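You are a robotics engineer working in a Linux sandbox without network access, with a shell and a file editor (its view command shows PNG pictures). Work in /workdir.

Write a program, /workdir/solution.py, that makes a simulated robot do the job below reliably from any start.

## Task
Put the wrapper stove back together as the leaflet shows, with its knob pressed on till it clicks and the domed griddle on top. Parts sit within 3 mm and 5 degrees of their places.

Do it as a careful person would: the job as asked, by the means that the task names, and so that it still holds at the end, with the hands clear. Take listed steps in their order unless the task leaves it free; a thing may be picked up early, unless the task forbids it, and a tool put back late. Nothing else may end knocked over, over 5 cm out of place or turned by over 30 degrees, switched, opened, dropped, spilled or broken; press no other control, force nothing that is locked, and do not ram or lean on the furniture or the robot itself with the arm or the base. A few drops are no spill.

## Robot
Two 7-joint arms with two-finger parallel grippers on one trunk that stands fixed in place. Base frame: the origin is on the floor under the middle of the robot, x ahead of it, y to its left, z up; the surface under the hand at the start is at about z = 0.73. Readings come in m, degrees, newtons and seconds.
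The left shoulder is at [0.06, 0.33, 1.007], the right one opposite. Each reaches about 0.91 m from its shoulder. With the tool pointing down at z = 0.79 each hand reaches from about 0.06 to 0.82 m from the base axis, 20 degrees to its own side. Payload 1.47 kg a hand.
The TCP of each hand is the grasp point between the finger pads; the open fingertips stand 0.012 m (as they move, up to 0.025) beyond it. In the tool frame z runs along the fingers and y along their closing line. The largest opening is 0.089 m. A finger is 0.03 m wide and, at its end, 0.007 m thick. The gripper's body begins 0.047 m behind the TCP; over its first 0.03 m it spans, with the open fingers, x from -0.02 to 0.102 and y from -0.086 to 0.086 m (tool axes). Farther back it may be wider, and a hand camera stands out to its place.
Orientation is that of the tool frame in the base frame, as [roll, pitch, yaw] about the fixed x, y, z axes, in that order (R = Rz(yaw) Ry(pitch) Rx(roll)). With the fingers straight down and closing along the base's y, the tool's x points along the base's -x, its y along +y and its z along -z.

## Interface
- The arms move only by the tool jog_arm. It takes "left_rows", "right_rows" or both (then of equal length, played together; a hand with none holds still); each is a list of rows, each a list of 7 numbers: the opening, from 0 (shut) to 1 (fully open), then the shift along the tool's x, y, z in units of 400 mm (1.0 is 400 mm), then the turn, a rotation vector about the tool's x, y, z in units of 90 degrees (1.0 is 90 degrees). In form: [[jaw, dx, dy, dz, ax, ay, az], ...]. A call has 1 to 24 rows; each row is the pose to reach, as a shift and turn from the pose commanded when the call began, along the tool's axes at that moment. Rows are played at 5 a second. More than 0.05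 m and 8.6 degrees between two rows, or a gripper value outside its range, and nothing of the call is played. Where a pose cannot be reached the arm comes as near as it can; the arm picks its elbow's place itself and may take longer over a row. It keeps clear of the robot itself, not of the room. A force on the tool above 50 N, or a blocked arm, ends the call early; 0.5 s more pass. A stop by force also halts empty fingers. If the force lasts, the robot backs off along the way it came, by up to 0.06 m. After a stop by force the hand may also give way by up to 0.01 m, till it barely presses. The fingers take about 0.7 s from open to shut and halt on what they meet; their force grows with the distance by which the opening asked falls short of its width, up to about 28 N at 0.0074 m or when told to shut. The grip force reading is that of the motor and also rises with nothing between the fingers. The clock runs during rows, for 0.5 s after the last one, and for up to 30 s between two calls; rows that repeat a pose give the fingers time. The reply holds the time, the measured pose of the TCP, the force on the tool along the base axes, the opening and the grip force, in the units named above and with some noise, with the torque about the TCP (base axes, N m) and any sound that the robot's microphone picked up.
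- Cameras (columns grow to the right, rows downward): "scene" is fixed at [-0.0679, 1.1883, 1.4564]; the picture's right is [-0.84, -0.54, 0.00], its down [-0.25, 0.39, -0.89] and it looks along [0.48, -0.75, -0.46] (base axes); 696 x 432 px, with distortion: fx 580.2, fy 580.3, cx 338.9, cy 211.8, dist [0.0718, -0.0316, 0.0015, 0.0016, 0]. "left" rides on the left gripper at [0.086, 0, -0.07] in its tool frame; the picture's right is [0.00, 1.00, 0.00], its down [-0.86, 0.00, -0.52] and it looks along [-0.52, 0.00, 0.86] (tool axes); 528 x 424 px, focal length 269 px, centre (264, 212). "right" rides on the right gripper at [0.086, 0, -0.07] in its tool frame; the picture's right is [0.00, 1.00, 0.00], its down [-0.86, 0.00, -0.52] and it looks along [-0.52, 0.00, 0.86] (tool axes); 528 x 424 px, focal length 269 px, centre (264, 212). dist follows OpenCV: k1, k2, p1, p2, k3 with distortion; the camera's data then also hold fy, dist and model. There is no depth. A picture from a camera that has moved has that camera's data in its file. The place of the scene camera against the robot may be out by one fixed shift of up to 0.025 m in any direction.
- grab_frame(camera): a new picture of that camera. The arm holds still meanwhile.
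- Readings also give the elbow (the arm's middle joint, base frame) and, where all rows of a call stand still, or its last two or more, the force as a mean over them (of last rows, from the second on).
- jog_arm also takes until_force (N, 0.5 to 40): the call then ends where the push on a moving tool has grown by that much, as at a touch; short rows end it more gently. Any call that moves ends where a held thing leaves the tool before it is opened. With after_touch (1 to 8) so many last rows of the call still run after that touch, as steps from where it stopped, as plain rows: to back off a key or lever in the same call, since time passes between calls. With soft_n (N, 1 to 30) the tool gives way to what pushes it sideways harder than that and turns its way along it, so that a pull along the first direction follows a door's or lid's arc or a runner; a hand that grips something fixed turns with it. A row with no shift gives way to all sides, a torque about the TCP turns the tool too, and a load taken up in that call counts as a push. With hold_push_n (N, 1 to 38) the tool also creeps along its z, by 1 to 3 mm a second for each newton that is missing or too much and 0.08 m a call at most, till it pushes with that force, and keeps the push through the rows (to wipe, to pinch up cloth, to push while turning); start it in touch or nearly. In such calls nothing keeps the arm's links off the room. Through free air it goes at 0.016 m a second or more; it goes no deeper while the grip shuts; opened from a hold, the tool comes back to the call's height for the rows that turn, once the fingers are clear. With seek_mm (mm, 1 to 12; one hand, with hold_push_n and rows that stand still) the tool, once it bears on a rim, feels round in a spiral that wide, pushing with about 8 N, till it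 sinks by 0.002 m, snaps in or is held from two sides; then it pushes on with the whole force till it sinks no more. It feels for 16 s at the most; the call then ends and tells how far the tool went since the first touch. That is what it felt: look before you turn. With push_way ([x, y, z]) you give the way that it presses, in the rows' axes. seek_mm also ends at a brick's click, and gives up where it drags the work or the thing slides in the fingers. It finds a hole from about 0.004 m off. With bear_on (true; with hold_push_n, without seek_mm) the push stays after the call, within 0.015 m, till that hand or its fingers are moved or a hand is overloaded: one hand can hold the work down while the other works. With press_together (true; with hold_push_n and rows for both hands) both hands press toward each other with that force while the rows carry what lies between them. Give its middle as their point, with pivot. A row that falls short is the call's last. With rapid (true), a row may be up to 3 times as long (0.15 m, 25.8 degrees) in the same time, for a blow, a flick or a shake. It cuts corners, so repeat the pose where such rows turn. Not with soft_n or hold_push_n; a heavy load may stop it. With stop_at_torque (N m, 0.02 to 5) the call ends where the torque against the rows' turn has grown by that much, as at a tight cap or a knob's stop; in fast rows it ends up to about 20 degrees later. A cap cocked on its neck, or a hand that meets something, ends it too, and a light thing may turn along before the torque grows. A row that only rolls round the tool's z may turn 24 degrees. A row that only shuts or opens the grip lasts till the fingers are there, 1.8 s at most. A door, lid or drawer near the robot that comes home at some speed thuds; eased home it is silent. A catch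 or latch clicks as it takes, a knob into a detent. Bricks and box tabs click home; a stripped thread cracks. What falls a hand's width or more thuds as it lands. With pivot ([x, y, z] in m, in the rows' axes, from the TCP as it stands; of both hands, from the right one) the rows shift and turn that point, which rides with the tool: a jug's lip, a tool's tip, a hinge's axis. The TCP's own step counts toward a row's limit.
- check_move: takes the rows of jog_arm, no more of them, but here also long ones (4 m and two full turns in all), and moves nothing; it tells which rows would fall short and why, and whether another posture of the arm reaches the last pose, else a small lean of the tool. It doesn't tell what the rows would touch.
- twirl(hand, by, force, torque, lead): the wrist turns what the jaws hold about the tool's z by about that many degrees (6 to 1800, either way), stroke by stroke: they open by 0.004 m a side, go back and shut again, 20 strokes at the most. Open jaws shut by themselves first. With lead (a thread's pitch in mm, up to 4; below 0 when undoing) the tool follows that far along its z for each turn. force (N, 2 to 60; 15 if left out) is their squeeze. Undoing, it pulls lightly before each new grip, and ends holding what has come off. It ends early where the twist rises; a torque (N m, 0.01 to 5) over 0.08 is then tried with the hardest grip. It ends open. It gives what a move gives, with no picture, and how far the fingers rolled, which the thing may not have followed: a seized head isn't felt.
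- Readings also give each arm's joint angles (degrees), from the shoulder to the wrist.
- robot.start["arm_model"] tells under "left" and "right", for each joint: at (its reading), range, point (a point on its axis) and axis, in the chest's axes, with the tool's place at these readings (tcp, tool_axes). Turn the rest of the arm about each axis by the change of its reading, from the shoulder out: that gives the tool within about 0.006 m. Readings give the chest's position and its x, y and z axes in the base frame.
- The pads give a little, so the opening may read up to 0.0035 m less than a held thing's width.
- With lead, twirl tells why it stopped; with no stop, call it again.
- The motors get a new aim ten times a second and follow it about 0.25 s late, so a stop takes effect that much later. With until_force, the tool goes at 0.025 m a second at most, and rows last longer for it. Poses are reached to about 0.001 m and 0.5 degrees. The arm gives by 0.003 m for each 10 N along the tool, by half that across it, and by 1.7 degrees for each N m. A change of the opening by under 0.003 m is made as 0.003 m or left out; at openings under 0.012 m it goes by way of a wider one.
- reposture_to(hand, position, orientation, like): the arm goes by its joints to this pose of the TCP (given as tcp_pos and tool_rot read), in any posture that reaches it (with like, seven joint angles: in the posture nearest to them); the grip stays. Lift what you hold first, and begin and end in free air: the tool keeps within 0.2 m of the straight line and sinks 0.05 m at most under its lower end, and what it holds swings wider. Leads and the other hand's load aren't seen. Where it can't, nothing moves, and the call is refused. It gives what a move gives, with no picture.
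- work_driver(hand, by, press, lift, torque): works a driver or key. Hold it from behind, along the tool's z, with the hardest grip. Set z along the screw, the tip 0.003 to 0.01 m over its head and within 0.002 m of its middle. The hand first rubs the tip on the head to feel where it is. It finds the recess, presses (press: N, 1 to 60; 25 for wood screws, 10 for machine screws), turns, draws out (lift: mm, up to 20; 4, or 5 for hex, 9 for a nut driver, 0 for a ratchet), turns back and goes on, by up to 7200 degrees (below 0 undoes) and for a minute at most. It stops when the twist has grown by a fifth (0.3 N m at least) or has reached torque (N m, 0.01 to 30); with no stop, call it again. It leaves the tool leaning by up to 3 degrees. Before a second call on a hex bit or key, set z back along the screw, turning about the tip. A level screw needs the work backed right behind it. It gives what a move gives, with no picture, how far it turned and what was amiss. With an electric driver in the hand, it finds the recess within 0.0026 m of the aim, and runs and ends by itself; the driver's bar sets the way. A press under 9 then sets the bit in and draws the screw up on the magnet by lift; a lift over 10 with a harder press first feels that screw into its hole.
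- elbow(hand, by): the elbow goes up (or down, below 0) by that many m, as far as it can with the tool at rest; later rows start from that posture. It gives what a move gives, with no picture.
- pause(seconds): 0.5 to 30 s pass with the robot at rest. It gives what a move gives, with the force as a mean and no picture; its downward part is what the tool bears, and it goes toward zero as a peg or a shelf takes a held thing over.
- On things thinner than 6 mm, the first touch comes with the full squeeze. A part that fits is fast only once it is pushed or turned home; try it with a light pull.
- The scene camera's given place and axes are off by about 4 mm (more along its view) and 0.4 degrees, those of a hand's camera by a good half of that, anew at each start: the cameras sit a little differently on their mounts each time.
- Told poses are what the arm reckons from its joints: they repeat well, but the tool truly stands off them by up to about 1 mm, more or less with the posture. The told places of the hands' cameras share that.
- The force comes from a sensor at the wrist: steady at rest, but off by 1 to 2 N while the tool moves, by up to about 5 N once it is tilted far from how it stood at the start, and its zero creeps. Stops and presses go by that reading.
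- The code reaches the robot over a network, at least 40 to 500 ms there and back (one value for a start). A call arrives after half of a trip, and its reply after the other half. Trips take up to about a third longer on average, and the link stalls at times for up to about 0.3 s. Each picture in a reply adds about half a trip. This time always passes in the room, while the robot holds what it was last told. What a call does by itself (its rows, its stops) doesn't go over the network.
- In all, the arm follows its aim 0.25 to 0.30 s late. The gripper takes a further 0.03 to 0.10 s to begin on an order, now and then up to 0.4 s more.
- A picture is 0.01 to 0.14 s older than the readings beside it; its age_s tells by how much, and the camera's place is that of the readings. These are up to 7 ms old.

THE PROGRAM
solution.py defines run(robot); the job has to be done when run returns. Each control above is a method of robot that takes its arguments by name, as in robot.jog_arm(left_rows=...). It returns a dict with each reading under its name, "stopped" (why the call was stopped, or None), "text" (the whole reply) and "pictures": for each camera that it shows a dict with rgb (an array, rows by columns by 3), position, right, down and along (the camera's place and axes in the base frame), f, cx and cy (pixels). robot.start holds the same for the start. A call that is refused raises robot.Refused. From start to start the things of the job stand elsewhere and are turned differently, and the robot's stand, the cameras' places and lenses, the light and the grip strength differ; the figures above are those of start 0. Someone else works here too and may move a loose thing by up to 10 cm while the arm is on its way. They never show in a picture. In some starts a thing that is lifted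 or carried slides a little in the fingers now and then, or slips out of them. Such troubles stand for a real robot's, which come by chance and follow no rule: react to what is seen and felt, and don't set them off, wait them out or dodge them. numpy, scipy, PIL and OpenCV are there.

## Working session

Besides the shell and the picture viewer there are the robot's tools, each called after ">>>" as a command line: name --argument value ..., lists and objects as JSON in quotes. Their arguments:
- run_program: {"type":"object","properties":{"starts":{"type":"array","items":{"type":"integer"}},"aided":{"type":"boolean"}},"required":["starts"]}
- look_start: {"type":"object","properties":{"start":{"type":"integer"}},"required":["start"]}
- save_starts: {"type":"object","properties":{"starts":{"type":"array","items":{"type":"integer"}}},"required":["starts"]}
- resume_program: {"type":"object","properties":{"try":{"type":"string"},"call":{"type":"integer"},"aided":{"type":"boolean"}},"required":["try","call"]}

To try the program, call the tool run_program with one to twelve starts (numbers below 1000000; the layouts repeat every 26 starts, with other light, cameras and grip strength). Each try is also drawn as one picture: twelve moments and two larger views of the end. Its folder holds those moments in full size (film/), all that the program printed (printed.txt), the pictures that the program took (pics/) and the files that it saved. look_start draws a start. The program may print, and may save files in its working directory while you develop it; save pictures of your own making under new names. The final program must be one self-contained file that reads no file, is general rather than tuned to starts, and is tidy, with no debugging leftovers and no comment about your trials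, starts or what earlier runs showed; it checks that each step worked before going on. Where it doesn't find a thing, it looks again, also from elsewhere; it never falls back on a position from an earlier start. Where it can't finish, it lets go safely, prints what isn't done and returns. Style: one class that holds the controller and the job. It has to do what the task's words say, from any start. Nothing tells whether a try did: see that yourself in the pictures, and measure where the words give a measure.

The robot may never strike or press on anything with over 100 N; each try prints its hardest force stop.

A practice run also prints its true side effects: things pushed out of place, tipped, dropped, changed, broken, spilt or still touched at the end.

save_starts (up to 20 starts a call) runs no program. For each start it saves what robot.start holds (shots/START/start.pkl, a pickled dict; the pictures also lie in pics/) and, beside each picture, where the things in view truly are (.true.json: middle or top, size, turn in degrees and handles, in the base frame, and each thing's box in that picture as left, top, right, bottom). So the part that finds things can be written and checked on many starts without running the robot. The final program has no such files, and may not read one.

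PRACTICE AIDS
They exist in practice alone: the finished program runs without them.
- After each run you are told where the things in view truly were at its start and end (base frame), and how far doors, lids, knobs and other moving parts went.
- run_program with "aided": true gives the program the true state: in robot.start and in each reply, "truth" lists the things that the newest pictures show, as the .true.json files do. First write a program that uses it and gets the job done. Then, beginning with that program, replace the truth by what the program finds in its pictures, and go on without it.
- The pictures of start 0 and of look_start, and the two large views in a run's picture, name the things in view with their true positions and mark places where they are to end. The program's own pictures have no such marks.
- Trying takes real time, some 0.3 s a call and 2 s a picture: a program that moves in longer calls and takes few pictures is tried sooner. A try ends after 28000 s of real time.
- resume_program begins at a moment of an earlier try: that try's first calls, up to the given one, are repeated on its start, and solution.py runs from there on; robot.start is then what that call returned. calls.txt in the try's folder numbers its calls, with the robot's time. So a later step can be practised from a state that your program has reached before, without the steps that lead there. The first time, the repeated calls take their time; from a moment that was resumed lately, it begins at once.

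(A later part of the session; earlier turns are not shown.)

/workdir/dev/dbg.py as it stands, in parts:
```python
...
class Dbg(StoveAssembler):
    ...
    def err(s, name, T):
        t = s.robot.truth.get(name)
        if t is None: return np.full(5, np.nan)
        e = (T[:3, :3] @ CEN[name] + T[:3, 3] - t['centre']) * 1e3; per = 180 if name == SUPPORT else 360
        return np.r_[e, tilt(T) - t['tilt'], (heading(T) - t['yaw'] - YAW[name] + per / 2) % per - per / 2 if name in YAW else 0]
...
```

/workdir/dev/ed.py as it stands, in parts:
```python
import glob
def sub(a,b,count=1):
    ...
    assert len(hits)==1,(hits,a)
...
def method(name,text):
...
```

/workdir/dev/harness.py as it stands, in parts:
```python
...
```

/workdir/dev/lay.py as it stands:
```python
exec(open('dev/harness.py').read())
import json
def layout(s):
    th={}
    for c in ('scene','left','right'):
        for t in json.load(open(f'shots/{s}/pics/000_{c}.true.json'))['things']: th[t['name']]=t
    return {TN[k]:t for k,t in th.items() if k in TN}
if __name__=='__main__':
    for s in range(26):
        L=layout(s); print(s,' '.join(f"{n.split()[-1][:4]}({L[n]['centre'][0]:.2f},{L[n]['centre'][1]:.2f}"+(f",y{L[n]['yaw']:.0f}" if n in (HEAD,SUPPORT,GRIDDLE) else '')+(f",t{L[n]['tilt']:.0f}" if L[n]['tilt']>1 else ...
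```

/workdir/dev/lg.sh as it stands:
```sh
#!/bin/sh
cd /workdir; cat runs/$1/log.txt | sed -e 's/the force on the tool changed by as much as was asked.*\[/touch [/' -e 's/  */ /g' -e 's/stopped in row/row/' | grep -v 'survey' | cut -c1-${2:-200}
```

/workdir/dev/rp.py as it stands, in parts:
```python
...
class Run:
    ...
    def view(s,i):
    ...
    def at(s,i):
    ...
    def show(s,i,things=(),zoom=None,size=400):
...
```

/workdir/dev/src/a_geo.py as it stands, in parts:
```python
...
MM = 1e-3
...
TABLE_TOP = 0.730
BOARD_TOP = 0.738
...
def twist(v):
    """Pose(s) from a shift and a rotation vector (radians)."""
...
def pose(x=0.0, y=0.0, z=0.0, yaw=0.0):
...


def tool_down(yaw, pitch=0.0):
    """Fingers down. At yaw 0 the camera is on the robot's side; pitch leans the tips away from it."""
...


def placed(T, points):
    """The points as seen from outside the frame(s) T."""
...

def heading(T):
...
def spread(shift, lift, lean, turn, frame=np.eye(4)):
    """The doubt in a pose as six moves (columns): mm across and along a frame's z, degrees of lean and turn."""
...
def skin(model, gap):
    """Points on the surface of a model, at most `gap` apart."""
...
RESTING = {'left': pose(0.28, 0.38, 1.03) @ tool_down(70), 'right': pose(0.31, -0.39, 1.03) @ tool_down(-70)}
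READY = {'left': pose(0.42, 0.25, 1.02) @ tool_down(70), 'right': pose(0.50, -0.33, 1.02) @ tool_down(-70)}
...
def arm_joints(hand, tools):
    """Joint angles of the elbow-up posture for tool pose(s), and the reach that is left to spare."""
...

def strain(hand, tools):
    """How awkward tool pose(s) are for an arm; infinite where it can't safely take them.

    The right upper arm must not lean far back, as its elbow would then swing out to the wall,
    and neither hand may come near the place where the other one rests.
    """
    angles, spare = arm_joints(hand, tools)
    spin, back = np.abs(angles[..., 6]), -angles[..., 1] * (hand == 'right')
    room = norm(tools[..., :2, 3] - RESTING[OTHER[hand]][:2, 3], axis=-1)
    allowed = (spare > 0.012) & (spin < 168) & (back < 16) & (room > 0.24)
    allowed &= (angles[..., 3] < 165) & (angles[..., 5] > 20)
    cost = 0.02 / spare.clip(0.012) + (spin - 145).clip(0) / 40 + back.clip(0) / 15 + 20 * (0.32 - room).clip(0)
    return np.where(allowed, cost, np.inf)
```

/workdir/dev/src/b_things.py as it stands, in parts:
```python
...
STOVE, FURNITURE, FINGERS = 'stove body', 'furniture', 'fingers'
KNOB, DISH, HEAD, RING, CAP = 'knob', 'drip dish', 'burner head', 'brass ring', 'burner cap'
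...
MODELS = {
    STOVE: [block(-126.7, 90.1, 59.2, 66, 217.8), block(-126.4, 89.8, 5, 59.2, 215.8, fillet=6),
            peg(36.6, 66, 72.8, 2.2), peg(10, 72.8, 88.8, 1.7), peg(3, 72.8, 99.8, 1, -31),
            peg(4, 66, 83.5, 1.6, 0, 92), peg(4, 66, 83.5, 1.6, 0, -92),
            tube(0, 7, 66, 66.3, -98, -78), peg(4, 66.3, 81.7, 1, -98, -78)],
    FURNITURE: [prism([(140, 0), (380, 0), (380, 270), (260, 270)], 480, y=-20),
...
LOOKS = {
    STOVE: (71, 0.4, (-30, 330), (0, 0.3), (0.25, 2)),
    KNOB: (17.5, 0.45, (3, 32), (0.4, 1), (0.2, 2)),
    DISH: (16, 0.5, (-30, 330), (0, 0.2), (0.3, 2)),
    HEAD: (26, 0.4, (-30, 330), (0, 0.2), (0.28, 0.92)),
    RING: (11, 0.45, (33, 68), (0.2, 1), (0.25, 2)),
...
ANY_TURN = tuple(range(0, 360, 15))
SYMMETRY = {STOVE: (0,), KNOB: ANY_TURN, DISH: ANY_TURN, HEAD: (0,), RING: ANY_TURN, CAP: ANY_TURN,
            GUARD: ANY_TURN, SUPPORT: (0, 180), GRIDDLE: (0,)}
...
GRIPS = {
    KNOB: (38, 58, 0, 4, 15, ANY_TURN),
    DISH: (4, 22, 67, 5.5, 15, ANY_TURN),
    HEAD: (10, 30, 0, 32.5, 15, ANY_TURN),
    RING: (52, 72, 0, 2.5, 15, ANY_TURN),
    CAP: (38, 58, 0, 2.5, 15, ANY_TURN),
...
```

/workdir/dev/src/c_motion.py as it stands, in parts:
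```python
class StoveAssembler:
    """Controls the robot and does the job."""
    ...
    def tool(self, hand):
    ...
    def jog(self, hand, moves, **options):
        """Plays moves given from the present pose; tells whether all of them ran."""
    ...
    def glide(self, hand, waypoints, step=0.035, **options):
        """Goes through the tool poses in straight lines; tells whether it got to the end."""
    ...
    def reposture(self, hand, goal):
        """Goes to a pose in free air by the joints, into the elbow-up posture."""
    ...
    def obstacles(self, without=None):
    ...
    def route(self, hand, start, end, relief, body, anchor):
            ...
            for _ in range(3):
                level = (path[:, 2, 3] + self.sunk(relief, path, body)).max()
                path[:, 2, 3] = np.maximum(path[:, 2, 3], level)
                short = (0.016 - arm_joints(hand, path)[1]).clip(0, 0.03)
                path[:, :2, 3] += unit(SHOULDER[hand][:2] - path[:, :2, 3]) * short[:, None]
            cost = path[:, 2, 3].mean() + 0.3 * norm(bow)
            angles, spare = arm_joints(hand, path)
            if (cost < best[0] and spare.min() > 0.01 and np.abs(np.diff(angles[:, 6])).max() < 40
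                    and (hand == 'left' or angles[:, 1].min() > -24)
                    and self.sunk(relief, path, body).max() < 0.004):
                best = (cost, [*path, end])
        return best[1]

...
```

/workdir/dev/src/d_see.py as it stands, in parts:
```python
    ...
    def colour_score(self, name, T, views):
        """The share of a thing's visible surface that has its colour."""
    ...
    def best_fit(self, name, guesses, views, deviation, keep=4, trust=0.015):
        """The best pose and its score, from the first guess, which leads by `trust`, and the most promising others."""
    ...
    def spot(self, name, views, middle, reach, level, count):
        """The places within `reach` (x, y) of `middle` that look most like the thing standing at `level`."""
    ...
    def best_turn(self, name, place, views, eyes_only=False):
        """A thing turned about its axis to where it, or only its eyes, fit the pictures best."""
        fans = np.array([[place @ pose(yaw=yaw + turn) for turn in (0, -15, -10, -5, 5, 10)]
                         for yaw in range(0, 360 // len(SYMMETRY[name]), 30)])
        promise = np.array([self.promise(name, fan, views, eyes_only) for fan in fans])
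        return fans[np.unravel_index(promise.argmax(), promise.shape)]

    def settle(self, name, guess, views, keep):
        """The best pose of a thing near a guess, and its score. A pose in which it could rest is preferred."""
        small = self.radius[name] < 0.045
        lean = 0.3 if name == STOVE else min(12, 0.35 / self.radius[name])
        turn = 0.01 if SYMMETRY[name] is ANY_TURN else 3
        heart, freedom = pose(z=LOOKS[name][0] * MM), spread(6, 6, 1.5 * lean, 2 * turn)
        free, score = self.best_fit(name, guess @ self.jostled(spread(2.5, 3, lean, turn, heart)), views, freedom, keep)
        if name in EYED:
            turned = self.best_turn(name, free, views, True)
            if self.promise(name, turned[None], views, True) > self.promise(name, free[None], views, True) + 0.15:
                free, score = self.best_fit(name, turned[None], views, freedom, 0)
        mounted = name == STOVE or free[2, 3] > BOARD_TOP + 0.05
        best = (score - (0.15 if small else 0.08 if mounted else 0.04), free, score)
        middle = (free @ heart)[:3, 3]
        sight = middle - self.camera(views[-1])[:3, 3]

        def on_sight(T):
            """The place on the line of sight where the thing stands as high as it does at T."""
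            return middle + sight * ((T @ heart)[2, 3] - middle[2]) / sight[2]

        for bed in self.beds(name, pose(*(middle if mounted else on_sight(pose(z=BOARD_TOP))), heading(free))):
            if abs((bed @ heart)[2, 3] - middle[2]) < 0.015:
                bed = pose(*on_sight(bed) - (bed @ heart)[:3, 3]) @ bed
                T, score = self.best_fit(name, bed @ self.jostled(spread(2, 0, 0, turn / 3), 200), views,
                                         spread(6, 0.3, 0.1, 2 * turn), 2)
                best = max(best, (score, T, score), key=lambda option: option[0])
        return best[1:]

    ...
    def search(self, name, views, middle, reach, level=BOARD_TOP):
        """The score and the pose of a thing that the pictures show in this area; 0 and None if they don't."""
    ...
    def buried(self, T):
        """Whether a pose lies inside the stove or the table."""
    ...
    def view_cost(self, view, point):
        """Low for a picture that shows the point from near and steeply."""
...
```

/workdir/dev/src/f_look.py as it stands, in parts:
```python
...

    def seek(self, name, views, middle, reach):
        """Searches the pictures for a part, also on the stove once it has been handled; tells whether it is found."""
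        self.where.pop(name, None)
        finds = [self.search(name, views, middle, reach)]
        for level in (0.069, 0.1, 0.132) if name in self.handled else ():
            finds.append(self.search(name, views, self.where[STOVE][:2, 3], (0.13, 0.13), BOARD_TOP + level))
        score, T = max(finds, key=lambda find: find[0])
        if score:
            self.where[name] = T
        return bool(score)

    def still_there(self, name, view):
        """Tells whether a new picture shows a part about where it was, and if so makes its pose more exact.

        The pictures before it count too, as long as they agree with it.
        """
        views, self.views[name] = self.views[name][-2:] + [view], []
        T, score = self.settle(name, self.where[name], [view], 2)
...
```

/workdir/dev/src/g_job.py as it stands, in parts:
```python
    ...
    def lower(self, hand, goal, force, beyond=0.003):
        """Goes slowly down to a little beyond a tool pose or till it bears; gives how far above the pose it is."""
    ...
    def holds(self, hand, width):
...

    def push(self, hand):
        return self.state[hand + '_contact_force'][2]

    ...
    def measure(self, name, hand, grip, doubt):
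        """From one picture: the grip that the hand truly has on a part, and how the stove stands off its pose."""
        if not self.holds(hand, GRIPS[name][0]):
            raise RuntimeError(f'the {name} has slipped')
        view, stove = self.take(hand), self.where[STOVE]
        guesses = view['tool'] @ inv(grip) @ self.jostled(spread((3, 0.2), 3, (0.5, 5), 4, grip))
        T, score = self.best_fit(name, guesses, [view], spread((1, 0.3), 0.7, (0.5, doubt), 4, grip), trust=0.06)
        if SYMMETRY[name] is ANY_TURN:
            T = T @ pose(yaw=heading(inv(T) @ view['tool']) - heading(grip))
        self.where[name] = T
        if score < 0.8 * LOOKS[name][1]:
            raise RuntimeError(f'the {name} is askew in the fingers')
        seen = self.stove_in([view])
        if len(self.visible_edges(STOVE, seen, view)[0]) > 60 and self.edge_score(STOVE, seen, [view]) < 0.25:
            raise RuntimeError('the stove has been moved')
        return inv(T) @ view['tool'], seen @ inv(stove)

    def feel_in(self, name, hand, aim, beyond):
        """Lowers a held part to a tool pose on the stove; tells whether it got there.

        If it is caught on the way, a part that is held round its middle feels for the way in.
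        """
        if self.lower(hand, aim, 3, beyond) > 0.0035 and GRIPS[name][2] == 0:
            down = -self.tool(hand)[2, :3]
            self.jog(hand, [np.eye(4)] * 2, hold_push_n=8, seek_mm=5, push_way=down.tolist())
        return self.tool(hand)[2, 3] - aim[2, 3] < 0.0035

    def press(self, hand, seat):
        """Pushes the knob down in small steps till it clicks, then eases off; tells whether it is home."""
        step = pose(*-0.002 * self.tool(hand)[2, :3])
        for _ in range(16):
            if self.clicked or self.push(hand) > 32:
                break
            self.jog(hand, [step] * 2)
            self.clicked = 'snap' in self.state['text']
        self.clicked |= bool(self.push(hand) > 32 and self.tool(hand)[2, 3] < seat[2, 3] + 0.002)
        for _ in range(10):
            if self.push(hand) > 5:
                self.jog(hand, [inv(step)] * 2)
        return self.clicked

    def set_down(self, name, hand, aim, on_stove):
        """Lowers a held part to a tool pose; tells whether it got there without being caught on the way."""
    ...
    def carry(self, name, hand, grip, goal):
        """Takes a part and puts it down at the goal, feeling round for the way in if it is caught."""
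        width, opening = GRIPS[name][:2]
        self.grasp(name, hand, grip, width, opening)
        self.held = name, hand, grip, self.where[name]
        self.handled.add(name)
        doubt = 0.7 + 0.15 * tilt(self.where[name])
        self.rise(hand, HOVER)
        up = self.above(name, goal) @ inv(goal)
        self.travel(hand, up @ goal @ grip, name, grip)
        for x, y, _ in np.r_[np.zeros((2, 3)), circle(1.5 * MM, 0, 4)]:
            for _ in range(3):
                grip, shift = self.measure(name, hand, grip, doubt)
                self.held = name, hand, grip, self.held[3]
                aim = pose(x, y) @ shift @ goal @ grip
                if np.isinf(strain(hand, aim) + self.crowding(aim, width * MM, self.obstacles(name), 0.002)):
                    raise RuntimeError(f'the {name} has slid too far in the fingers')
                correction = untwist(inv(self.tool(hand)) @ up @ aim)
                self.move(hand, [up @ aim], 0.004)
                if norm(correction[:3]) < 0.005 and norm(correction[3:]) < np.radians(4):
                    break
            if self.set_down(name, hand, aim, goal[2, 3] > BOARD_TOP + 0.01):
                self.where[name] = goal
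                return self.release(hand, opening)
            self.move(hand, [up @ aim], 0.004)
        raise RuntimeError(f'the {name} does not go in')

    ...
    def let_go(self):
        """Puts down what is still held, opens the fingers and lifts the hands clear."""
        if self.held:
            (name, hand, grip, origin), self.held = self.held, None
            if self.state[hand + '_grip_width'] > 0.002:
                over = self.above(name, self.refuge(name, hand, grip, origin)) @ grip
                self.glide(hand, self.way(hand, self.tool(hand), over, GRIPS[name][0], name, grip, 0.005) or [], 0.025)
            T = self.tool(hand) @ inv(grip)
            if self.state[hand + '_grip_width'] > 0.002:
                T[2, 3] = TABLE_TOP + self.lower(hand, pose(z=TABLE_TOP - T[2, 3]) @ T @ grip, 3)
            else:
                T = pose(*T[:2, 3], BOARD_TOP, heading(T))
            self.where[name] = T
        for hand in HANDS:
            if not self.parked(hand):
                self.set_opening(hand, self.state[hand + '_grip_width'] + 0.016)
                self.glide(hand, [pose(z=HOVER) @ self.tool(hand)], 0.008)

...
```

```bash
cd /workdir && for s in 13 20; do echo == $s; dev/lg.sh 019_start$s 170 | grep -B3 -A3 'LETGO Run'; done; echo == 8; dev/lg.sh 019_start8 170 | grep -B4 -A7 'LETGO Run'; echo == 14;  dev/lg.sh 019_start14 170 | grep -B4 -A6 'LETGO Run'
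```

```text
== 13
[155 t354 p37] held burner cap slide [ 0.2 0. -0.3] [-0. 0.3 -0. ] sc 0.78/0.80 err [ 0.6 -1.9 -1.7 -3.4 0. ] stove [-0.2 -0.3 0.5 0.1 -0.1] rel [ 0.8 -1.6]
 call 157 row 11 (right hand): touch []
[157 t359 p37] lower gap 5.2 xy [ 0.4 -0.2] F [1.0, -1.0, -1.2] w 0.0375
[160 t381 p37] LETGO RuntimeError: the right arm was held up: it fell short
[164 t386 p38] see burner cap right True sc 0.85 col 0.47 tilt 0 z 845.8 err [ 0.3 -0.9 -0.2 0. 0. ]
[166 t391 p39] see burner cap right True sc 0.88 col 0.46 tilt 0 z 846.3 err [-0. -0.6 0.3 0. 0. ]
[166 t391 p39] seated burner cap True [ 0. -0.2 0.5] tilt 0.0 yaw -15.0 TRUE off [ 0. -0. 0.2 -0. -0. ]
== 20
[153 t371 p36] held burner cap slide [-1.4 -0.3 1.8] [-0.3 -0.5 0.1] sc 0.75/0.77 err [ 0.4 3.7 -1.5 -0.7 0. ] stove [-0.8 1.3 0.1 0.1 0.3] rel [1.2 2.4]
 call 155 row 11 (right hand): touch []
[155 t375 p36] lower gap 7.1 xy [0.5 0.9] F [-0.7, 1.3, 0.1] w 0.0375
[158 t398 p36] LETGO RuntimeError: the right arm was held up: it fell short
[162 t404 p37] see burner cap right True sc 0.84 col 0.57 tilt 0 z 845.8 err [-0.5 0.9 -0.2 0. 0. ]
[164 t409 p38] see burner cap right True sc 0.87 col 0.36 tilt 0 z 845.8 err [-0.6 1.2 -0.2 0. 0. ]
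[164 t409 p38] seated burner cap True [ 0.6 -0.1 -0. ] tilt 0.0 yaw -120.0 TRUE off [-0. -0. 0.2 -0. -0. ]
== 8
[102 t288 p23] lower gap 0.9 xy [ 0.4 -0.4] F [0.1, -0.1, 0.2] w 0.0295
[107 t303 p24] held burner head slide [-0.4 0.1 4.4] [-0.5 0.8 -1.8] sc 0.66/0.73 err [-0.3 -0.8 0.2 -0.5 -0.6] stove [-0.7 -0.6 -0.1 0. -0.2] rel [ 0.4 -0.2]
 call 109 row 5 (right hand): the held thing left the tool; the commanded pose is now the measured one []
[109 t308 p24] lower gap 30.7 xy [ 0. -0.1] F [0.1, 0.2, -0.3] w 0.0
[111 t329 p24] LETGO RuntimeError: the right arm was held up: it fell short
[116 t337 p25] see burner head right False sc 0.00 col 0.00 tilt 0 z 738.0 err [ -9.3 9. -85. -34. 12.9]
[116 t337 p25] seek burner head False 
[142 t408 p33] seek burner head False 
[170 t542 p42] see burner head right True sc 0.68 col 0.91 tilt 34 z 824.2 err [-0.5 -1. -0.3 -0.3 -0.4]
[172 t547 p43] see burner head right True sc 0.67 col 0.97 tilt 34 z 824.5 err [-0.6 -1.2 0.1 -0.5 -0.4]
[172 t547 p43] seated burner head False [-0.9 -1.5 13.9] tilt 33.5 yaw -13.3 TRUE off [ 5.5 -12. 12.4 34. -13. ]
[174 t551 p44] follow [0. 0.] [-0.6 -0.9 0. 0. -0.1]
--
[273 t799 p68] CARRY pan support left yaw -166>-135 pitch 0 [713. 339. 738.] > [637. -14. 804.]
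[276 t810 p69] see pan support left True sc 0.80 col 0.64 tilt 0 z 738.4 err [-0.1 -0.4 0.4 0.1 0.4]
[279 t823 p69] lower gap 0.2 xy [ 0. -0.1] F [-0.3, 0.3, 0.1] w 0.0701
 call 281 row 7 (left hand): the held thing left the tool; the commanded pose is now the measured one []
[281 t827 p69] LETGO RuntimeError: the left arm was held up: row 7 (left hand): the held thing left the tool; the commanded pose is now the measured one
[285 t834 p70] see pan support left True sc 0.79 col 0.69 tilt 0 z 738.1 err [-0.5 -0.8 0.1 0. -0.2]
[288 t842 p71] see pan support left True sc 0.78 col 0.66 tilt 0 z 738.2 err [-0.3 -0.2 0.2 0. -0.3]
[290 t851 p72] follow [0. 0.] [-0.6 -0.9 0. 0. -0.1]
[290 t851 p72] CARRY pan support left yaw -166>-135 pitch 0 [709. 355. 738.] > [637. -14. 804.]
[293 t858 p73] see pan support left True sc 0.81 col 0.64 tilt 0 z 737.8 err [-0.3 -0.1 -0.2 0.1 -0.2]
[296 t872 p73] lower gap -0.8 xy [-0. 0.5] F [-0.3, 0.1, 0.0] w 0.0704
[301 t884 p74] held pan support slide [-0.2 -0.4 5.2] [ 1. 0. -0.] sc 0.81/0.74 err [-0.2 -0.5 0.9 0.2 0.2] stove [-0.3 -0.3 0.5 0. -0. ] rel [ 0.1 -0.2]
== 14
[32 t104 p9] see knob right True sc 0.80 col 0.73 tilt 0 z 738.0 err [-0.3 -0.7 0. 0. 0. ]
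[34 t109 p10] see knob right True sc 0.74 col 0.80 tilt 0 z 738.1 err [-0.4 -0.6 0.1 0. 0. ]
[34 t109 p10] CARRY knob right yaw 150>165 pitch 0 [ 490. -294. 738.] > [ 590. -192. 806.]
[37 t114 p11] see knob right False sc -0.05 col 0.00 tilt 0 z 738.1 err [-58.4 39.4 0.1 0. 0. ]
[37 t114 p11] LETGO RuntimeError: the knob has been moved
[41 t120 p12] see knob right False sc -0.07 col 0.00 tilt 0 z 738.1 err [-62.4 42.4 0.1 0. 0. ]
[41 t120 p12] seek knob True [-0. -0.5 0. 0. 0. ]
[43 t122 p13] see knob right True sc 0.72 col 0.74 tilt 0 z 738.0 err [ 0.2 -1. 0. 0. 0. ]
[45 t127 p14] see knob right True sc 0.73 col 0.73 tilt 0 z 738.0 err [ 0.1 -1. -0. 0. 0. ]
[47 t132 p15] follow [0. 0.] [ 0.3 -0.9 0. 0. -0. ]
[47 t132 p15] CARRY knob right yaw 105>120 pitch 0 [ 552. -337. 738.] > [ 590. -192. 806.]
--
[132 t302 p33] CARRY brass ring right yaw 0>-135 pitch 15 [ 474. -184. 738.] > [ 688. -114. 835.]
[136 t314 p34] see brass ring right True sc 0.83 col 0.73 tilt 17 z 737.7 err [ 0.6 -0.9 -0. 0. 0. ]
[139 t321 p34] lower gap -0.5 xy [-0.5 -0.1] F [-0.4, 0.0, -0.1] w 0.0716
 call 142 row 10 (right hand): the held thing left the tool; the commanded pose is now the measured one ['heard: thud']
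[142 t328 p34] LETGO RuntimeError: the right arm was held up: row 10 (right hand): the held thing left the tool; the commanded pose is now the measured one
[146 t334 p35] see brass ring right False sc -0.00 col 0.24 tilt 0 z 738.0 err [17.7 6.2 0.5 0. 0. ]
[146 t334 p35] seek brass ring True [-0.1 -1.4 0.5 0. 0. ]
[148 t337 p36] see brass ring right True sc 0.86 col 0.90 tilt 0 z 738.0 err [-0.2 -1.5 0.5 0. 0. ]
[150 t342 p37] see brass ring right True sc 0.81 col 0.80 tilt 0 z 738.0 err [-0.2 -1.5 0.5 0. 0. ]
[152 t346 p38] follow [0. 0.] [ 0.3 -0.9 0. 0. -0. ]
[152 t346 p38] CARRY brass ring right yaw -6>-15 pitch 8 [ 515. -171. 738.] > [ 688. -114. 835.]
--
[271 t641 p66] CARRY griddle right yaw 127>75 pitch 0 [ 688. -454. 738.] > [ 688. -114. 872.]
[274 t649 p67] see griddle right True sc 0.62 col 0.89 tilt 0 z 738.1 err [-0.7 -1.4 0.1 0. 0.5]
[277 t658 p67] lower gap 0.1 xy [ 0.5 -0.1] F [-0.4, 0.2, -0.5] w 0.0888
 call 280 row 12 (right hand): the held thing left the tool; the commanded pose is now the measured one ['heard: thud']
[280 t665 p67] LETGO RuntimeError: the right arm was held up: row 12 (right hand): the held thing left the tool; the commanded pose is now the measured one
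[284 t672 p68] see griddle right False sc 0.06 col 0.64 tilt 0 z 738.0 err [-5.2 29.5 0. 0. -4.6]
[284 t672 p68] seek griddle True [-0.1 -1. -0.2 0. -0.4]
[286 t682 p69] see griddle right True sc 0.85 col 0.89 tilt 0 z 737.8 err [-0.2 -1.2 -0.2 0. -0.3]
[288 t687 p70] see griddle right True sc 0.86 col 0.95 tilt 0 z 737.7 err [-0.3 -1.2 -0.3 0. -0.3]
[290 t693 p71] follow [0. 0.] [ 0.3 -0.9 0. 0. -0. ]
[290 t693 p71] CARRY griddle right yaw 118>-0 pitch 15 [ 690. -387. 738.] > [ 688. -114. 872.]
```

```bash
cd /workdir && dev/lg.sh 019_start17 170 | head -14; for s in 8 13 20 3 14; do echo == $s; dev/lg.sh 019_start$s 170 | grep -E 'False|DRAG|END|CARRY|held\?|sank|gave' | sed -e 's/^\[[0-9]* t[0-9]* //' | cut -c1-110; done
```

```text
[30 t113 p9] see knob right True sc 0.75 col 0.81 tilt 21 z 736.8 err [ 0.4 0.5 0.1 -0. 0. ]
[34 t123 p10] see knob right True sc 0.64 col 0.82 tilt 23 z 737.4 err [0.4 0.4 0.7 2. 0. ]
[34 t123 p10] LETGO RuntimeError: the knob lies where no hand can take it
[38 t134 p11] see knob right True sc 0.63 col 0.80 tilt 22 z 737.2 err [-0.2 -0.2 0.4 1.5 0. ]
[40 t139 p12] see knob right True sc 0.67 col 0.83 tilt 22 z 736.9 err [-0.2 -0.1 0.2 1. 0. ]
[42 t145 p13] follow [0. 0.] [ 0.2 -0.2 0. 0. 0. ]
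[42 t145 p13] CARRY knob right yaw -180>-150 pitch 22 [ 372. -336. 737.] > [490. -91. 806.]
[43 t148 p13] LETGO RuntimeError: the right hand finds no free way
[47 t157 p14] see knob right True sc 0.65 col 0.80 tilt 22 z 737.1 err [-0. -0.1 0.4 1.5 0. ]
[49 t163 p15] see knob right True sc 0.63 col 0.84 tilt 22 z 737.1 err [-0.1 -0.3 0.3 1.5 0. ]
[51 t169 p16] follow [0. 0.] [ 0.2 -0.2 0. 0. 0. ]
[51 t169 p16] LETGO RuntimeError: the knob lies where no hand can take it
[55 t182 p17] see knob right True sc 0.63 col 0.84 tilt 22 z 737.3 err [ 0. -0.2 0.5 1.5 0. ]
[57 t187 p18] see knob right True sc 0.64 col 0.81 tilt 22 z 737.1 err [ 0. -0.1 0.3 1.5 0. ]
== 8
p10] CARRY knob right yaw -45>-60 pitch 0 [433. -45. 738.] > [539. -92. 806.]
 call 46 row 2 (right hand): it sank and bears again, or is held from two sides; the commanded pose is now the
p16] CARRY drip dish left yaw 60>45 pitch 0 [476. 194. 738.] > [637. -14. 804.]
p22] CARRY burner head right yaw 66>-30 pitch 8 [ 728. -217. 738.] > [637. -14. 811.]
p25] see burner head right False sc 0.00 col 0.00 tilt 0 z 738.0 err [ -9.3 9. -85. -34. 12.9]
p25] seek burner head False 
p33] seek burner head False 
p43] seated burner head False [-0.9 -1.5 13.9] tilt 33.5 yaw -13.3 TRUE off [ 5.5 -12. 12.4 34. -13. ]
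p44] CARRY burner head right yaw -55>-45 pitch 8 [637. -15. 824.] > [637. -14. 811.]
p50] CARRY brass ring right yaw 180>-30 pitch 15 [ 418. -185. 737.] > [637. -14. 835.]
p56] CARRY burner cap right yaw -0>-30 pitch 15 [ 423. -108. 737.] > [637. -14. 846.]
p62] CARRY wind guard left yaw 90>60 pitch 0 [482. 357. 738.] > [637. -14. 808.]
p68] CARRY pan support left yaw -166>-135 pitch 0 [713. 339. 738.] > [637. -14. 804.]
p72] CARRY pan support left yaw -166>-135 pitch 0 [709. 355. 738.] > [637. -14. 804.]
p80] DRAG right -39>-39 [-156. 43.9] pitch 15
p84] CARRY griddle right yaw -129>-0 pitch 22 [ 536. -384. 738.] > [637. -14. 872.]
p88] END 244.766986861
== 13
p10] CARRY knob right yaw 105>120 pitch 0 [ 436. -344. 738.] > [ 540. -241. 806.]
p16] CARRY drip dish right yaw -30>-45 pitch 0 [505. 44. 738.] > [ 638. -163. 804.]
p22] CARRY burner head right yaw 164>-30 pitch 0 [ 455. -513. 738.] > [ 638. -163. 811.]
p28] CARRY brass ring right yaw 105>135 pitch 0 [ 599. -336. 738.] > [ 638. -163. 835.]
p34] CARRY burner cap right yaw -45>-60 pitch 0 [436. -63. 738.] > [ 638. -163. 846.]
p41] CARRY wind guard right yaw -135>180 pitch 8 [454. 194. 738.] > [ 638. -163. 808.]
p47] CARRY pan support left yaw 165>-135 pitch 8 [664. 258. 738.] > [ 638. -163. 804.]
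p53] DRAG right 40>10 [-83.8 29.2] pitch 30
p57] CARRY griddle right yaw 100>180 pitch 22 [ 623. -563. 738.] > [ 638. -163. 872.]
p61] END 132.963739032
== 20
p10] CARRY knob right yaw 165>165 pitch 0 [ 489. -221. 738.] > [ 589. -140. 806.]
 call 46 row 2 (right hand): it sank and bears again, or is held from two sides; the commanded pose is now the
p16] CARRY drip dish right yaw -30>-45 pitch 0 [525. 171. 738.] > [687. -62. 804.]
p22] CARRY burner head right yaw 36>60 pitch 15 [ 787. -248. 738.] > [687. -62. 811.]
p28] CARRY brass ring right yaw 105>165 pitch 8 [ 675. -231. 738.] > [687. -62. 835.]
p34] CARRY burner cap right yaw -179>60 pitch 22 [ 474. -328. 738.] > [687. -62. 846.]
p40] CARRY wind guard left yaw 135>90 pitch 8 [578. 375. 738.] > [687. -62. 808.]
p46] CARRY pan support left yaw -110>-135 pitch 8 [799. 296. 738.] > [687. -62. 804.]
p52] DRAG right -2>28 [0. 0.] pitch 15
p56] CARRY griddle right yaw 118>-180 pitch 22 [ 620. -400. 738.] > [687. -62. 872.]
p60] END 135.730118013
== 3
p10] CARRY knob right yaw -15>-30 pitch 0 [430. -25. 738.] > [540. -41. 806.]
p16] CARRY drip dish left yaw -120>-135 pitch 0 [505. 244. 738.] > [638. 37. 804.]
p22] CARRY burner head right yaw 179>-90 pitch 15 [ 730. -176. 738.] > [638. 37. 811.]
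p28] CARRY brass ring right yaw 105>-180 pitch 8 [ 615. -148. 738.] > [638. 37. 835.]
p34] CARRY burner cap right yaw -165>75 pitch 15 [ 420. -143. 737.] > [638. 37. 846.]
p40] CARRY wind guard left yaw 89>45 pitch 0 [497. 409. 738.] > [638. 37. 808.]
p46] CARRY pan support left yaw 45>45 pitch 0 [675. 367. 738.] > [638. 37. 804.]
p52] CARRY griddle right yaw 104>-120 pitch 15 [ 634. -359. 738.] > [638. 37. 872.]
p56] seated griddle False [-0.3 0.5 -0.1] tilt 0.0 yaw 60.1 TRUE off [-45. -26.5 0.4 -0. 60. ]
p57] CARRY griddle left yaw -120>-180 pitch 0 [638. 37. 872.] > [638. 37. 872.]
p61] END 144.584402721
== 14
p10] CARRY knob right yaw 150>165 pitch 0 [ 490. -294. 738.] > [ 590. -192. 806.]
p11] see knob right False sc -0.05 col 0.00 tilt 0 z 738.1 err [-58.4 39.4 0.1 0. 0. ]
p12] see knob right False sc -0.07 col 0.00 tilt 0 z 738.1 err [-62.4 42.4 0.1 0. 0. ]
p15] CARRY knob right yaw 105>120 pitch 0 [ 552. -337. 738.] > [ 590. -192. 806.]
p21] CARRY drip dish right yaw -30>-45 pitch 0 [555. 93. 738.] > [ 688. -114. 804.]
p27] CARRY burner head right yaw 165>-15 pitch 8 [ 511. -405. 738.] > [ 688. -114. 811.]
p33] CARRY brass ring right yaw 0>-135 pitch 15 [ 474. -184. 738.] > [ 688. -114. 835.]
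p35] see brass ring right False sc -0.00 col 0.24 tilt 0 z 738.0 err [17.7 6.2 0.5 0. 0. ]
p38] CARRY brass ring right yaw -6>-15 pitch 8 [ 515. -171. 738.] > [ 688. -114. 835.]
p44] CARRY burner cap right yaw -0>-15 pitch 8 [508. -98. 738.] > [ 688. -114. 846.]
p50] CARRY wind guard left yaw 45>15 pitch 15 [588. 322. 738.] > [ 688. -114. 808.]
p56] CARRY pan support left yaw 133>135 pitch 22 [771. 272. 738.] > [ 688. -114. 804.]
p62] DRAG right -53>-143 [-40.3 39.4] pitch 30
p66] CARRY griddle right yaw 127>75 pitch 0 [ 688. -454. 738.] > [ 688. -114. 872.]
p68] see griddle right False sc 0.06 col 0.64 tilt 0 z 738.0 err [-5.2 29.5 0. 0. -4.6]
p71] CARRY griddle right yaw 118>-0 pitch 15 [ 690. -387. 738.] > [ 688. -114. 872.]
p75] END 166.58378286
```

```bash
cd /workdir && cat > solution.py <<'E'
import numpy as np
def run(robot):
    def rep(tag,o):
        print(tag,o['right_tcp_pos'],o['right_tool_rot'],o['right_contact_force'],o['right_grip_width'],round(o['t'],1),'|',[l[:400] for l in o['text'].split('\n') if not l.startswith(('left','right','chest','t:'))][:4])
    def row(x=0,y=0,z=0,j=0): return [j,x/400,y/400,z/400,0,0,0]
    rep('start',robot.start)
    o=robot.jog_arm(right_rows=[row()]*2,hold_push_n=8,seek_mm=5,push_way=[0,0,1]); rep('seek',o)
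    o=robot.jog_arm(right_rows=[row(j=.65)]*4); rep('open',o)
    o=robot.jog_arm(right_rows=[row(z=-7.5*k,j=.65) for k in (1,2,3,4,5,6,6)]); rep('up',o)
E
```

```text
(no output)
```

>>> resume_program --try "019_start13" --call 157

```text
start 13: the program ran to its end; ended at 381 s after 3 calls; force stops 0; side effects: none; picture: runs/020_start13/film.png
truly, at the start (base frame, m): drip dish middle [0.505, 0.044, 0.746], turned -90.0 degrees; burner head middle [0.462, -0.511, 0.761], turned 104.0 degrees; brass flame ring middle [0.599, -0.336, 0.743], turned 42.0 degrees; burner cap middle [0.436, -0.063, 0.746], turned 29.0 degrees; red wind guard middle [0.454, 0.194, 0.756], turned 176.0 degrees; pan support middle [0.664, 0.258, 0.777], turned 30.0 degrees; domed wrapper griddle middle [0.746, -0.559, 0.751], turned 41.0 degrees; gas knob middle [0.436, -0.344, 0.748], turned 2.0 degrees; stove body middle [0.628, -0.163, 0.788], turned -90.0 degrees; white prep board middle [0.595, -0.163, 0.734], turned -90.0 degrees
truly, at the end (base frame, m): drip dish middle [0.638, -0.163, 0.812], turned -105.0 degrees; burner head middle [0.631, -0.163, 0.834], turned -90.0 degrees; brass flame ring middle [0.638, -0.163, 0.84], turned 72.0 degrees; burner cap middle [0.639, -0.163, 0.854], turned 14.0 degrees; red wind guard middle [0.454, 0.194, 0.756], turned 176.0 degrees; pan support middle [0.664, 0.258, 0.777], turned 30.0 degrees; domed wrapper griddle middle [0.746, -0.559, 0.751], turned 41.0 degrees; gas knob middle [0.54, -0.241, 0.816], turned 16.0 degrees; stove body middle [0.628, -0.163, 0.788], turned -90.0 degrees; white prep board middle [0.595, -0.163, 0.734], turned -90.0 degrees; stove leaflet middle [0.922, -0.125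, 0.863], turned -100.0 degrees
start [0.6382, -0.1632, 0.8805] [179.9, -3.7, 119.9] [1.0, -1.0, -1.2] 0.0375 358.9 | ["stopped in row 11 (right hand): the force on the tool changed by as much as was asked; the commanded pose now lies on the row's line, as far along as the tool got"]
seek [0.6395, -0.165, 0.8728] [179.6, -3.8, 118.9] [0.8, 3.3, 5.3] 0.0375 376.8 | ['the right tool went since the first touch: [0.0009, -0.0021, -0.0007]']
open [0.6395, -0.1651, 0.8726] [179.6, -3.8, 118.8] [0.4, -0.1, -0.3] 0.0576 378.9 | []
up [0.6395, -0.1728, 0.9122] [-179.9, -3.8, 118.3] [0.3, -0.1, -0.3] 0.0576 381.0 | []
```

```bash
cd /workdir && cat dev/src/*.py > solution.py && cat >> solution.py <<'E'
def run(robot):
    s=StoveAssembler(robot)
    def rep(tag): print(tag,np.round(s.state['right_tcp_pos'],3),np.round(s.state['right_joint angles']),np.round(s.state['right_elbow'],2),'model',arm_joints('right',s.tool('right'))[0][[0,1,3,5]].round())
    s.reposture('left',RESTING['left'])
    for yaw,pitch,x,y in ((180,0,.37,-.336),(180,-15,.37,-.336),(90,0,.33,-.3),(180,0,.3,-.4)):
        s.reposture('right',READY['right']); print('--',yaw,pitch)
        mid=pose(.5,-.3,.87)@tool_down(-90) 
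        s.glide('right',[mid]) if yaw==180 else s.glide('right',[pose(.5,-.3,.87)@tool_down(-70)])
        if yaw==90: yaw=-90
        for p in ((.45,y,.87),(x,y,.87),(x,y,.83),(x,y,.87),(.5,y,.87)):
            ok=s.glide('right',[pose(*p)@tool_down(yaw,pitch)],.03); rep(ok)
E
```

```text
(no output)
```

>>> run_program --starts '[13]' --aided true

```text
start 13: the program ran to its end; ended at 57 s after 29 calls; force stops 0; side effects: none; picture: runs/021_start13/film.png
truly, at the start (base frame, m): drip dish middle [0.505, 0.044, 0.746], turned -90.0 degrees; burner head middle [0.462, -0.511, 0.761], turned 104.0 degrees; brass flame ring middle [0.599, -0.336, 0.743], turned 42.0 degrees; burner cap middle [0.436, -0.063, 0.746], turned 29.0 degrees; red wind guard middle [0.454, 0.194, 0.756], turned 176.0 degrees; pan support middle [0.664, 0.258, 0.777], turned 30.0 degrees; domed wrapper griddle middle [0.746, -0.559, 0.751], turned 41.0 degrees; gas knob middle [0.436, -0.344, 0.748], turned 2.0 degrees; stove body middle [0.628, -0.163, 0.788], turned -90.0 degrees; white prep board middle [0.595, -0.163, 0.734], turned -90.0 degrees
truly, at the end (base frame, m): drip dish middle [0.505, 0.044, 0.746], turned -90.0 degrees; burner head middle [0.462, -0.511, 0.761], turned 104.0 degrees; brass flame ring middle [0.599, -0.336, 0.743], turned 42.0 degrees; burner cap middle [0.436, -0.063, 0.746], turned 29.0 degrees; red wind guard middle [0.454, 0.194, 0.756], turned 176.0 degrees; pan support middle [0.664, 0.258, 0.777], turned 30.0 degrees; domed wrapper griddle middle [0.746, -0.559, 0.751], turned 41.0 degrees; gas knob middle [0.436, -0.344, 0.748], turned 2.0 degrees; stove body middle [0.628, -0.163, 0.788], turned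 -90.0 degrees; white prep board middle [0.595, -0.163, 0.734], turned -90.0 degrees
-- 180 0
True [ 0.449 -0.336  0.87 ] [ -1.  -7.   0. 142.   0.  45.  -1.] [ 0.08 -0.33  1.3 ] model [ -1.  -7. 142.  45.]
True [ 0.37  -0.336  0.87 ] [ -1. -23.   0. 157.   0.  46.  -1.] [-0.01 -0.33  1.3 ] model [ -1. -23. 157.  46.]
True [ 0.37  -0.336  0.83 ] [ -1. -17.  -0. 159.   0.  38.  -1.] [ 0.03 -0.33  1.3 ] model [ -1. -17. 159.  38.]
True [ 0.37  -0.336  0.87 ] [ -1. -23.   0. 157.   0.  46.  -1.] [-0.01 -0.33  1.3 ] model [ -1. -23. 157.  46.]
True [ 0.5   -0.336  0.87 ] [ -1.   2.   0. 132.   0.  46.  -1.] [ 0.12 -0.33  1.3 ] model [ -1.   2. 132.  46.]
-- 180 -15
True [ 0.45  -0.336  0.87 ] [ -7. -15.   6. 156.   4.  24.  -4.] [ 0.03 -0.32  1.3 ] model [ -1. -15. 156.  24.]
True [ 0.371 -0.336  0.871] [ -5. -34.   5. 170.   6.  30.  -5.] [-0.06 -0.32  1.28] model [ -1. -34. 170.  30.]
True [ 0.37  -0.336  0.829] [ -4. -26.   5. 173.   6.  18.  -5.] [-0.02 -0.32  1.29] model [ -1. -25. 173.  17.]
True [ 0.37  -0.337  0.87 ] [ -5. -35.   4. 170.   6.  30.  -6.] [-0.06 -0.32  1.28] model [ -1. -34. 170.  30.]
True [ 0.501 -0.335  0.87 ] [ -7.  -5.   6. 146.   2.  24.  -2.] [ 0.09 -0.33  1.3 ] model [ -1.  -5. 146.  24.]
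-- 90 0
True [ 0.45  -0.299  0.87 ] [  2.  -6.   2. 142.   0.  45. -85.] [ 0.08 -0.33  1.3 ] model [  5.  -6. 141.  45.]
True [ 0.329 -0.3    0.87 ] [  4. -33.   2. 164.   2.  49. -85.] [-0.06 -0.34  1.28] model [  6. -33. 164.  49.]
True [ 0.33 -0.3   0.83] [  5. -26.   2. 167.   2.  39. -85.] [-0.02 -0.34  1.29] model [  6. -26. 167.  39.]
True [ 0.33 -0.3   0.87] [  5. -33.   2. 164.   1.  49. -84.] [-0.06 -0.34  1.28] model [  7. -33. 164.  49.]
True [ 0.5   -0.301  0.869] [  4.   3.   0. 131.   0.  46. -86.] [ 0.13 -0.33  1.3 ] model [  4.   3. 131.  46.]
-- 180 0
True [ 0.45  -0.4    0.869] [ -5.  -6.  -5. 141.  -0.  45. -10.] [ 0.08 -0.34  1.3 ] model [-10.  -6. 141.  45.]
True [ 0.3  -0.4   0.87] [-12. -39.  -5. 167.  -4.  52. -13.] [-0.08 -0.31  1.27] model [-16. -39. 167.  52.]
True [ 0.3  -0.4   0.83] [-12. -32.  -6. 171.  -5.  41. -13.] [-0.05 -0.31  1.28] model [-16. -32. 171.  41.]
True [ 0.3  -0.4   0.87] [-12. -39.  -5. 167.  -4.  52. -13.] [-0.08 -0.31  1.27] model [-16. -39. 167.  52.]
True [ 0.501 -0.4    0.87 ] [ -6.   3.  -3. 130.   0.  47.  -9.] [ 0.13 -0.34  1.3 ] model [ -9.   3. 130.  47.]
```

```bash
cd /workdir && cat > /tmp/e.py <<'E'
import sys; sys.path.insert(0,'dev')
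from ed import *
sub('''def strain(hand, tools):
    """How awkward tool pose(s) are for an arm; infinite where it can't safely take them.

    The right upper arm must not lean far back, as its elbow would then swing out to the wall,
    and neither hand may come near the place where the other one rests.
    """
    angles, spare = arm_joints(hand, tools)
    spin, back = np.abs(angles[..., 6]), -angles[..., 1] * (hand == 'right')
''','''def elbow_swing(hand, angles):
    """How far (degrees) the right upper arm leans back in a way that takes its elbow toward the wall."""
    return (-angles[..., 1] - 14 * (angles[..., 0] < 35)) * (hand == 'right')


def strain(hand, tools):
    """How awkward tool pose(s) are for an arm; infinite where it can't take them or the other hand rests."""
    angles, spare = arm_joints(hand, tools)
    spin, back = np.abs(angles[..., 6]), -angles[..., 1] * (hand == 'right')
''')
sub("(spin < 168) & (back < 16) & (room > 0.24)","(spin < 168) & (elbow_swing(hand, angles) < 16) & (room > 0.24)")
sub("(angles[..., 3] < 165) & (angles[..., 5] > 20)","(angles[..., 3] < 169) & (angles[..., 5] > 20)")
sub("and (hand == 'left' or angles[:, 1].min() > -24)\n                    and self.sunk","and elbow_swing(hand, angles).max() < 24 and self.sunk")
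method('feel_in','''    def feel_in(self, name, hand, aim, beyond):
        """Lowers a held part to a tool pose on the stove; tells whether it got there.

        A part that is held round its middle and gets caught is pushed a little harder and then feels for the way in.
        """
        def caught():
            return self.holds(hand, GRIPS[name][0]) and self.tool(hand)[2, 3] > aim[2, 3] + 0.0035

        self.lower(hand, aim, 3, beyond)
        if caught() and GRIPS[name][2] == 0:
            self.lower(hand, aim, 5, beyond)
        if caught() and GRIPS[name][2] == 0:
            self.jog(hand, [np.eye(4)] * 2, hold_push_n=8, seek_mm=5, push_way=(-self.tool(hand)[2, :3]).tolist())
        return not caught()
''')
sub('''            if self.set_down(name, hand, aim, goal[2, 3] > BOARD_TOP + 0.01):
''','''            arrived = self.set_down(name, hand, aim, goal[2, 3] > BOARD_TOP + 0.01)
            self.check_hold(name, hand)
            if arrived:
''')
sub('''        if not self.holds(hand, GRIPS[name][0]):
            raise RuntimeError(f'the {name} has slipped')
''','''        self.check_hold(name, hand)
''')
sub('''    def push(self, hand):''','''    def check_hold(self, name, hand):
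        if not self.holds(hand, GRIPS[name][0]):
            raise RuntimeError(f'the {name} has slipped')

    def push(self, hand):''')
sub("if self.clicked or self.push(hand) > 32:","if self.clicked or self.push(hand) > 32 or not self.holds(hand, GRIPS[KNOB][0]):")
E
python3 /tmp/e.py; (ulimit -v 3000000; V=1 timeout 550 python3 dev/t7.py 0 0 17 | cut -c1-260); cat > /tmp/t.py <<'E'
exec(open('dev/rp.py').read())
R=Run('019_start8')
cv2.imwrite('/tmp/v.png',np.hstack([R.show(25),R.show(42)]))
E
python3 /tmp/t.py
```

```text
17 knob 0.7s r c2.3 yaw-179>-150 pitch8 goal[ 0.5 -0.1  0.8]
```

View /tmp/v.png

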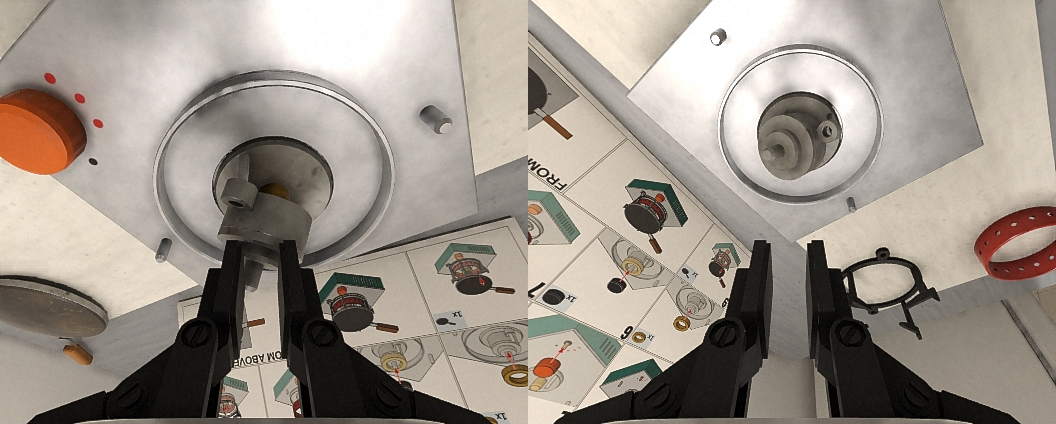

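```bash
cd /workdir && cat > /tmp/e.py <<'E'
import sys; sys.path.insert(0,'dev')
from ed import *
sub('''    def settle(self, name''','''    def best_lean(self, name, place, view):
        """A part leant over and shifted to where it fits a picture best; a small one may lie any way up."""
        steps = np.arange(-14, 15, 2) * MM
        shifts = np.array([pose(x, y) for x, y in sorted(product(steps, steps), key=norm)])
        heart, k = pose(z=min(LOOKS[name][0] * MM, self.skins[name][:, 2].mean())), np.arange(110)
        leans = 2 * np.arcsin(np.minimum(np.sqrt(k) * 2.3 * MM / max(self.foot[name], 0.024), 1))
        turns = twist(np.c_[np.zeros((len(k), 3)), leans * np.cos(2.4 * k), leans * np.sin(2.4 * k), 0 * k])
        fans = shifts @ (place @ heart @ turns @ inv(heart))[:, None]
        promise = np.array([self.promise(name, fan, [view]) for fan in fans])
        fits = [self.best_fit(name, fans[i, [promise[i].argmax()]], [view], spread(6, 10, 10, 3), 0)
                for i in promise.max(1).argsort()[-6:]]
        return max(fits, key=lambda fit: fit[1])[0]

    def settle(self, name''')
method('search','''    def search(self, name, views, middle, reach, level=BOARD_TOP, tumbled=False):
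        """The score and the pose of a thing that the pictures show in this area; 0 and None if they don't."""
        best = (0.0, None)
        for place in self.spot(name, views, middle, reach, level, 3):
            near = sorted(views, key=lambda view: self.view_cost(view, place[:3, 3]))[:3]
            if tumbled:
                place = self.best_lean(name, self.best_turn(name, place, near[:1]), near[0])
            T, edge = self.settle(name, self.best_turn(name, place, near), near, 1)
            colour = self.colour_score(name, T, near)
            if edge > LOOKS[name][1] and colour > 0.2 and (name == STOVE or not self.buried(name, T)):
                best = max(best, (edge + 0.3 * colour, T), key=lambda option: option[0])
        return best
''')
method('buried','''    def buried(self, name, T):
        """Whether a part would reach into the stove or the table."""
        points, corners = placed(inv(self.where[STOVE]) @ T, self.skins[name]), skin(MODELS[STOVE][:1], 1)
        inside = (points[:, :2] > corners.min(0)[:2] + 0.008).all(1) & (points < corners.max(0) - 0.008).all(1)
        return inside.any() or points[:, 2].min() < TABLE_TOP - BOARD_TOP - 0.008
''')
sub('''        """A thing turned about its axis to where it, or only its eyes, fit the pictures best."""
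''','''        """A thing turned about its axis to where it, or only its eyes, fit the pictures best."""
        if SYMMETRY[name] is ANY_TURN:
            return place
''')
method('seek','''    def seek(self, name, views, middle, reach):
        """Searches the pictures for a part; tells whether it is found.

        Once it has been handled it may have fallen, so it is also sought on the stove and lying askew.
        """
        self.where.pop(name, None)
        areas = [(middle, reach, BOARD_TOP)]
        if name in self.handled:
            areas += [(self.where[STOVE][:2, 3], (0.13, 0.13), BOARD_TOP + z) for z in (0.069, 0.1, 0.132)]
        finds = [self.search(name, views, *area) for area in areas]
        if name in self.handled and max(score for score, _ in finds) < 0.9:
            finds += [self.search(name, views, *area, tumbled=True) for area in areas]
        score, T = max(finds, key=lambda find: find[0])
        if score:
            self.where[name] = T
        return bool(score)
''')
sub('''                T = pose(*T[:2, 3], BOARD_TOP, heading(T))
''','''                points = self.obstacles(name)
                under = points[norm(points[:, :2] - T[:2, 3], axis=1) < 0.03, 2]
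                T = pose(*T[:2, 3], min(under.max(initial=BOARD_TOP), T[2, 3]), heading(T))
''')
E
python3 /tmp/e.py; cat > /tmp/t.py <<'E'
exec(open('dev/rp.py').read())
R=Run('019_start8'); a=R.a; a.handled={HEAD}
for ids in ([25],[42],[43],list(range(26,34))):
    V=[R.view(i) for i in ids]; R.at(ids[-1]); t=R.rec[42]['truth'][HEAD]; a.where.pop(HEAD,None)
    for tum in (False,True):
      for area in [((.64,-.01),(.14,.14) if len(ids)==1 else (.3,.65),BOARD_TOP)]+[((.64,-.01),(.13,.13),BOARD_TOP+z) for z in (.069,.1,.132)]:
        t0=time.time(); sc,T=a.search(HEAD,V,*area,tum)
        if sc: print(ids[0],tum,round(area[2],2),f'{sc:.2f}',err(HEAD,T,t),f'{time.time()-t0:.1f}s')
E
(ulimit -v 3000000; timeout 550 python3 /tmp/t.py)
```

```text
25 False 0.87 0.66 [ -49.1   44.9   50.1  -26.  -140.1] 1.3s
25 True 0.81 0.72 [ 17.5  44.9 -34.4  99.7 154. ] 8.2s
25 True 0.87 0.71 [-48.2  31.   33.4 118.7 168.6] 8.9s
42 False 0.87 0.63 [  -5.7  -19.9   49.6   -7.8 -148.8] 1.4s
42 True 0.81 0.81 [   7.4   13.4  -20.9  112.3 -135.6] 8.0s
42 True 0.84 0.65 [ -9.5 -17.6   7.5 129.4 133.1] 8.9s
42 True 0.87 0.57 [ -3.7 -40.   35.4  93.   87.1] 9.6s
43 True 0.81 0.88 [ -5.3   9.1 -12.7 113.6  -0.4] 8.2s
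43 True 0.84 0.75 [  2.7  -4.9  17.4 -17.8  -2. ] 7.7s
43 True 0.87 0.72 [  5.4   9.   24.3 139.5 -33.6] 8.0s
```

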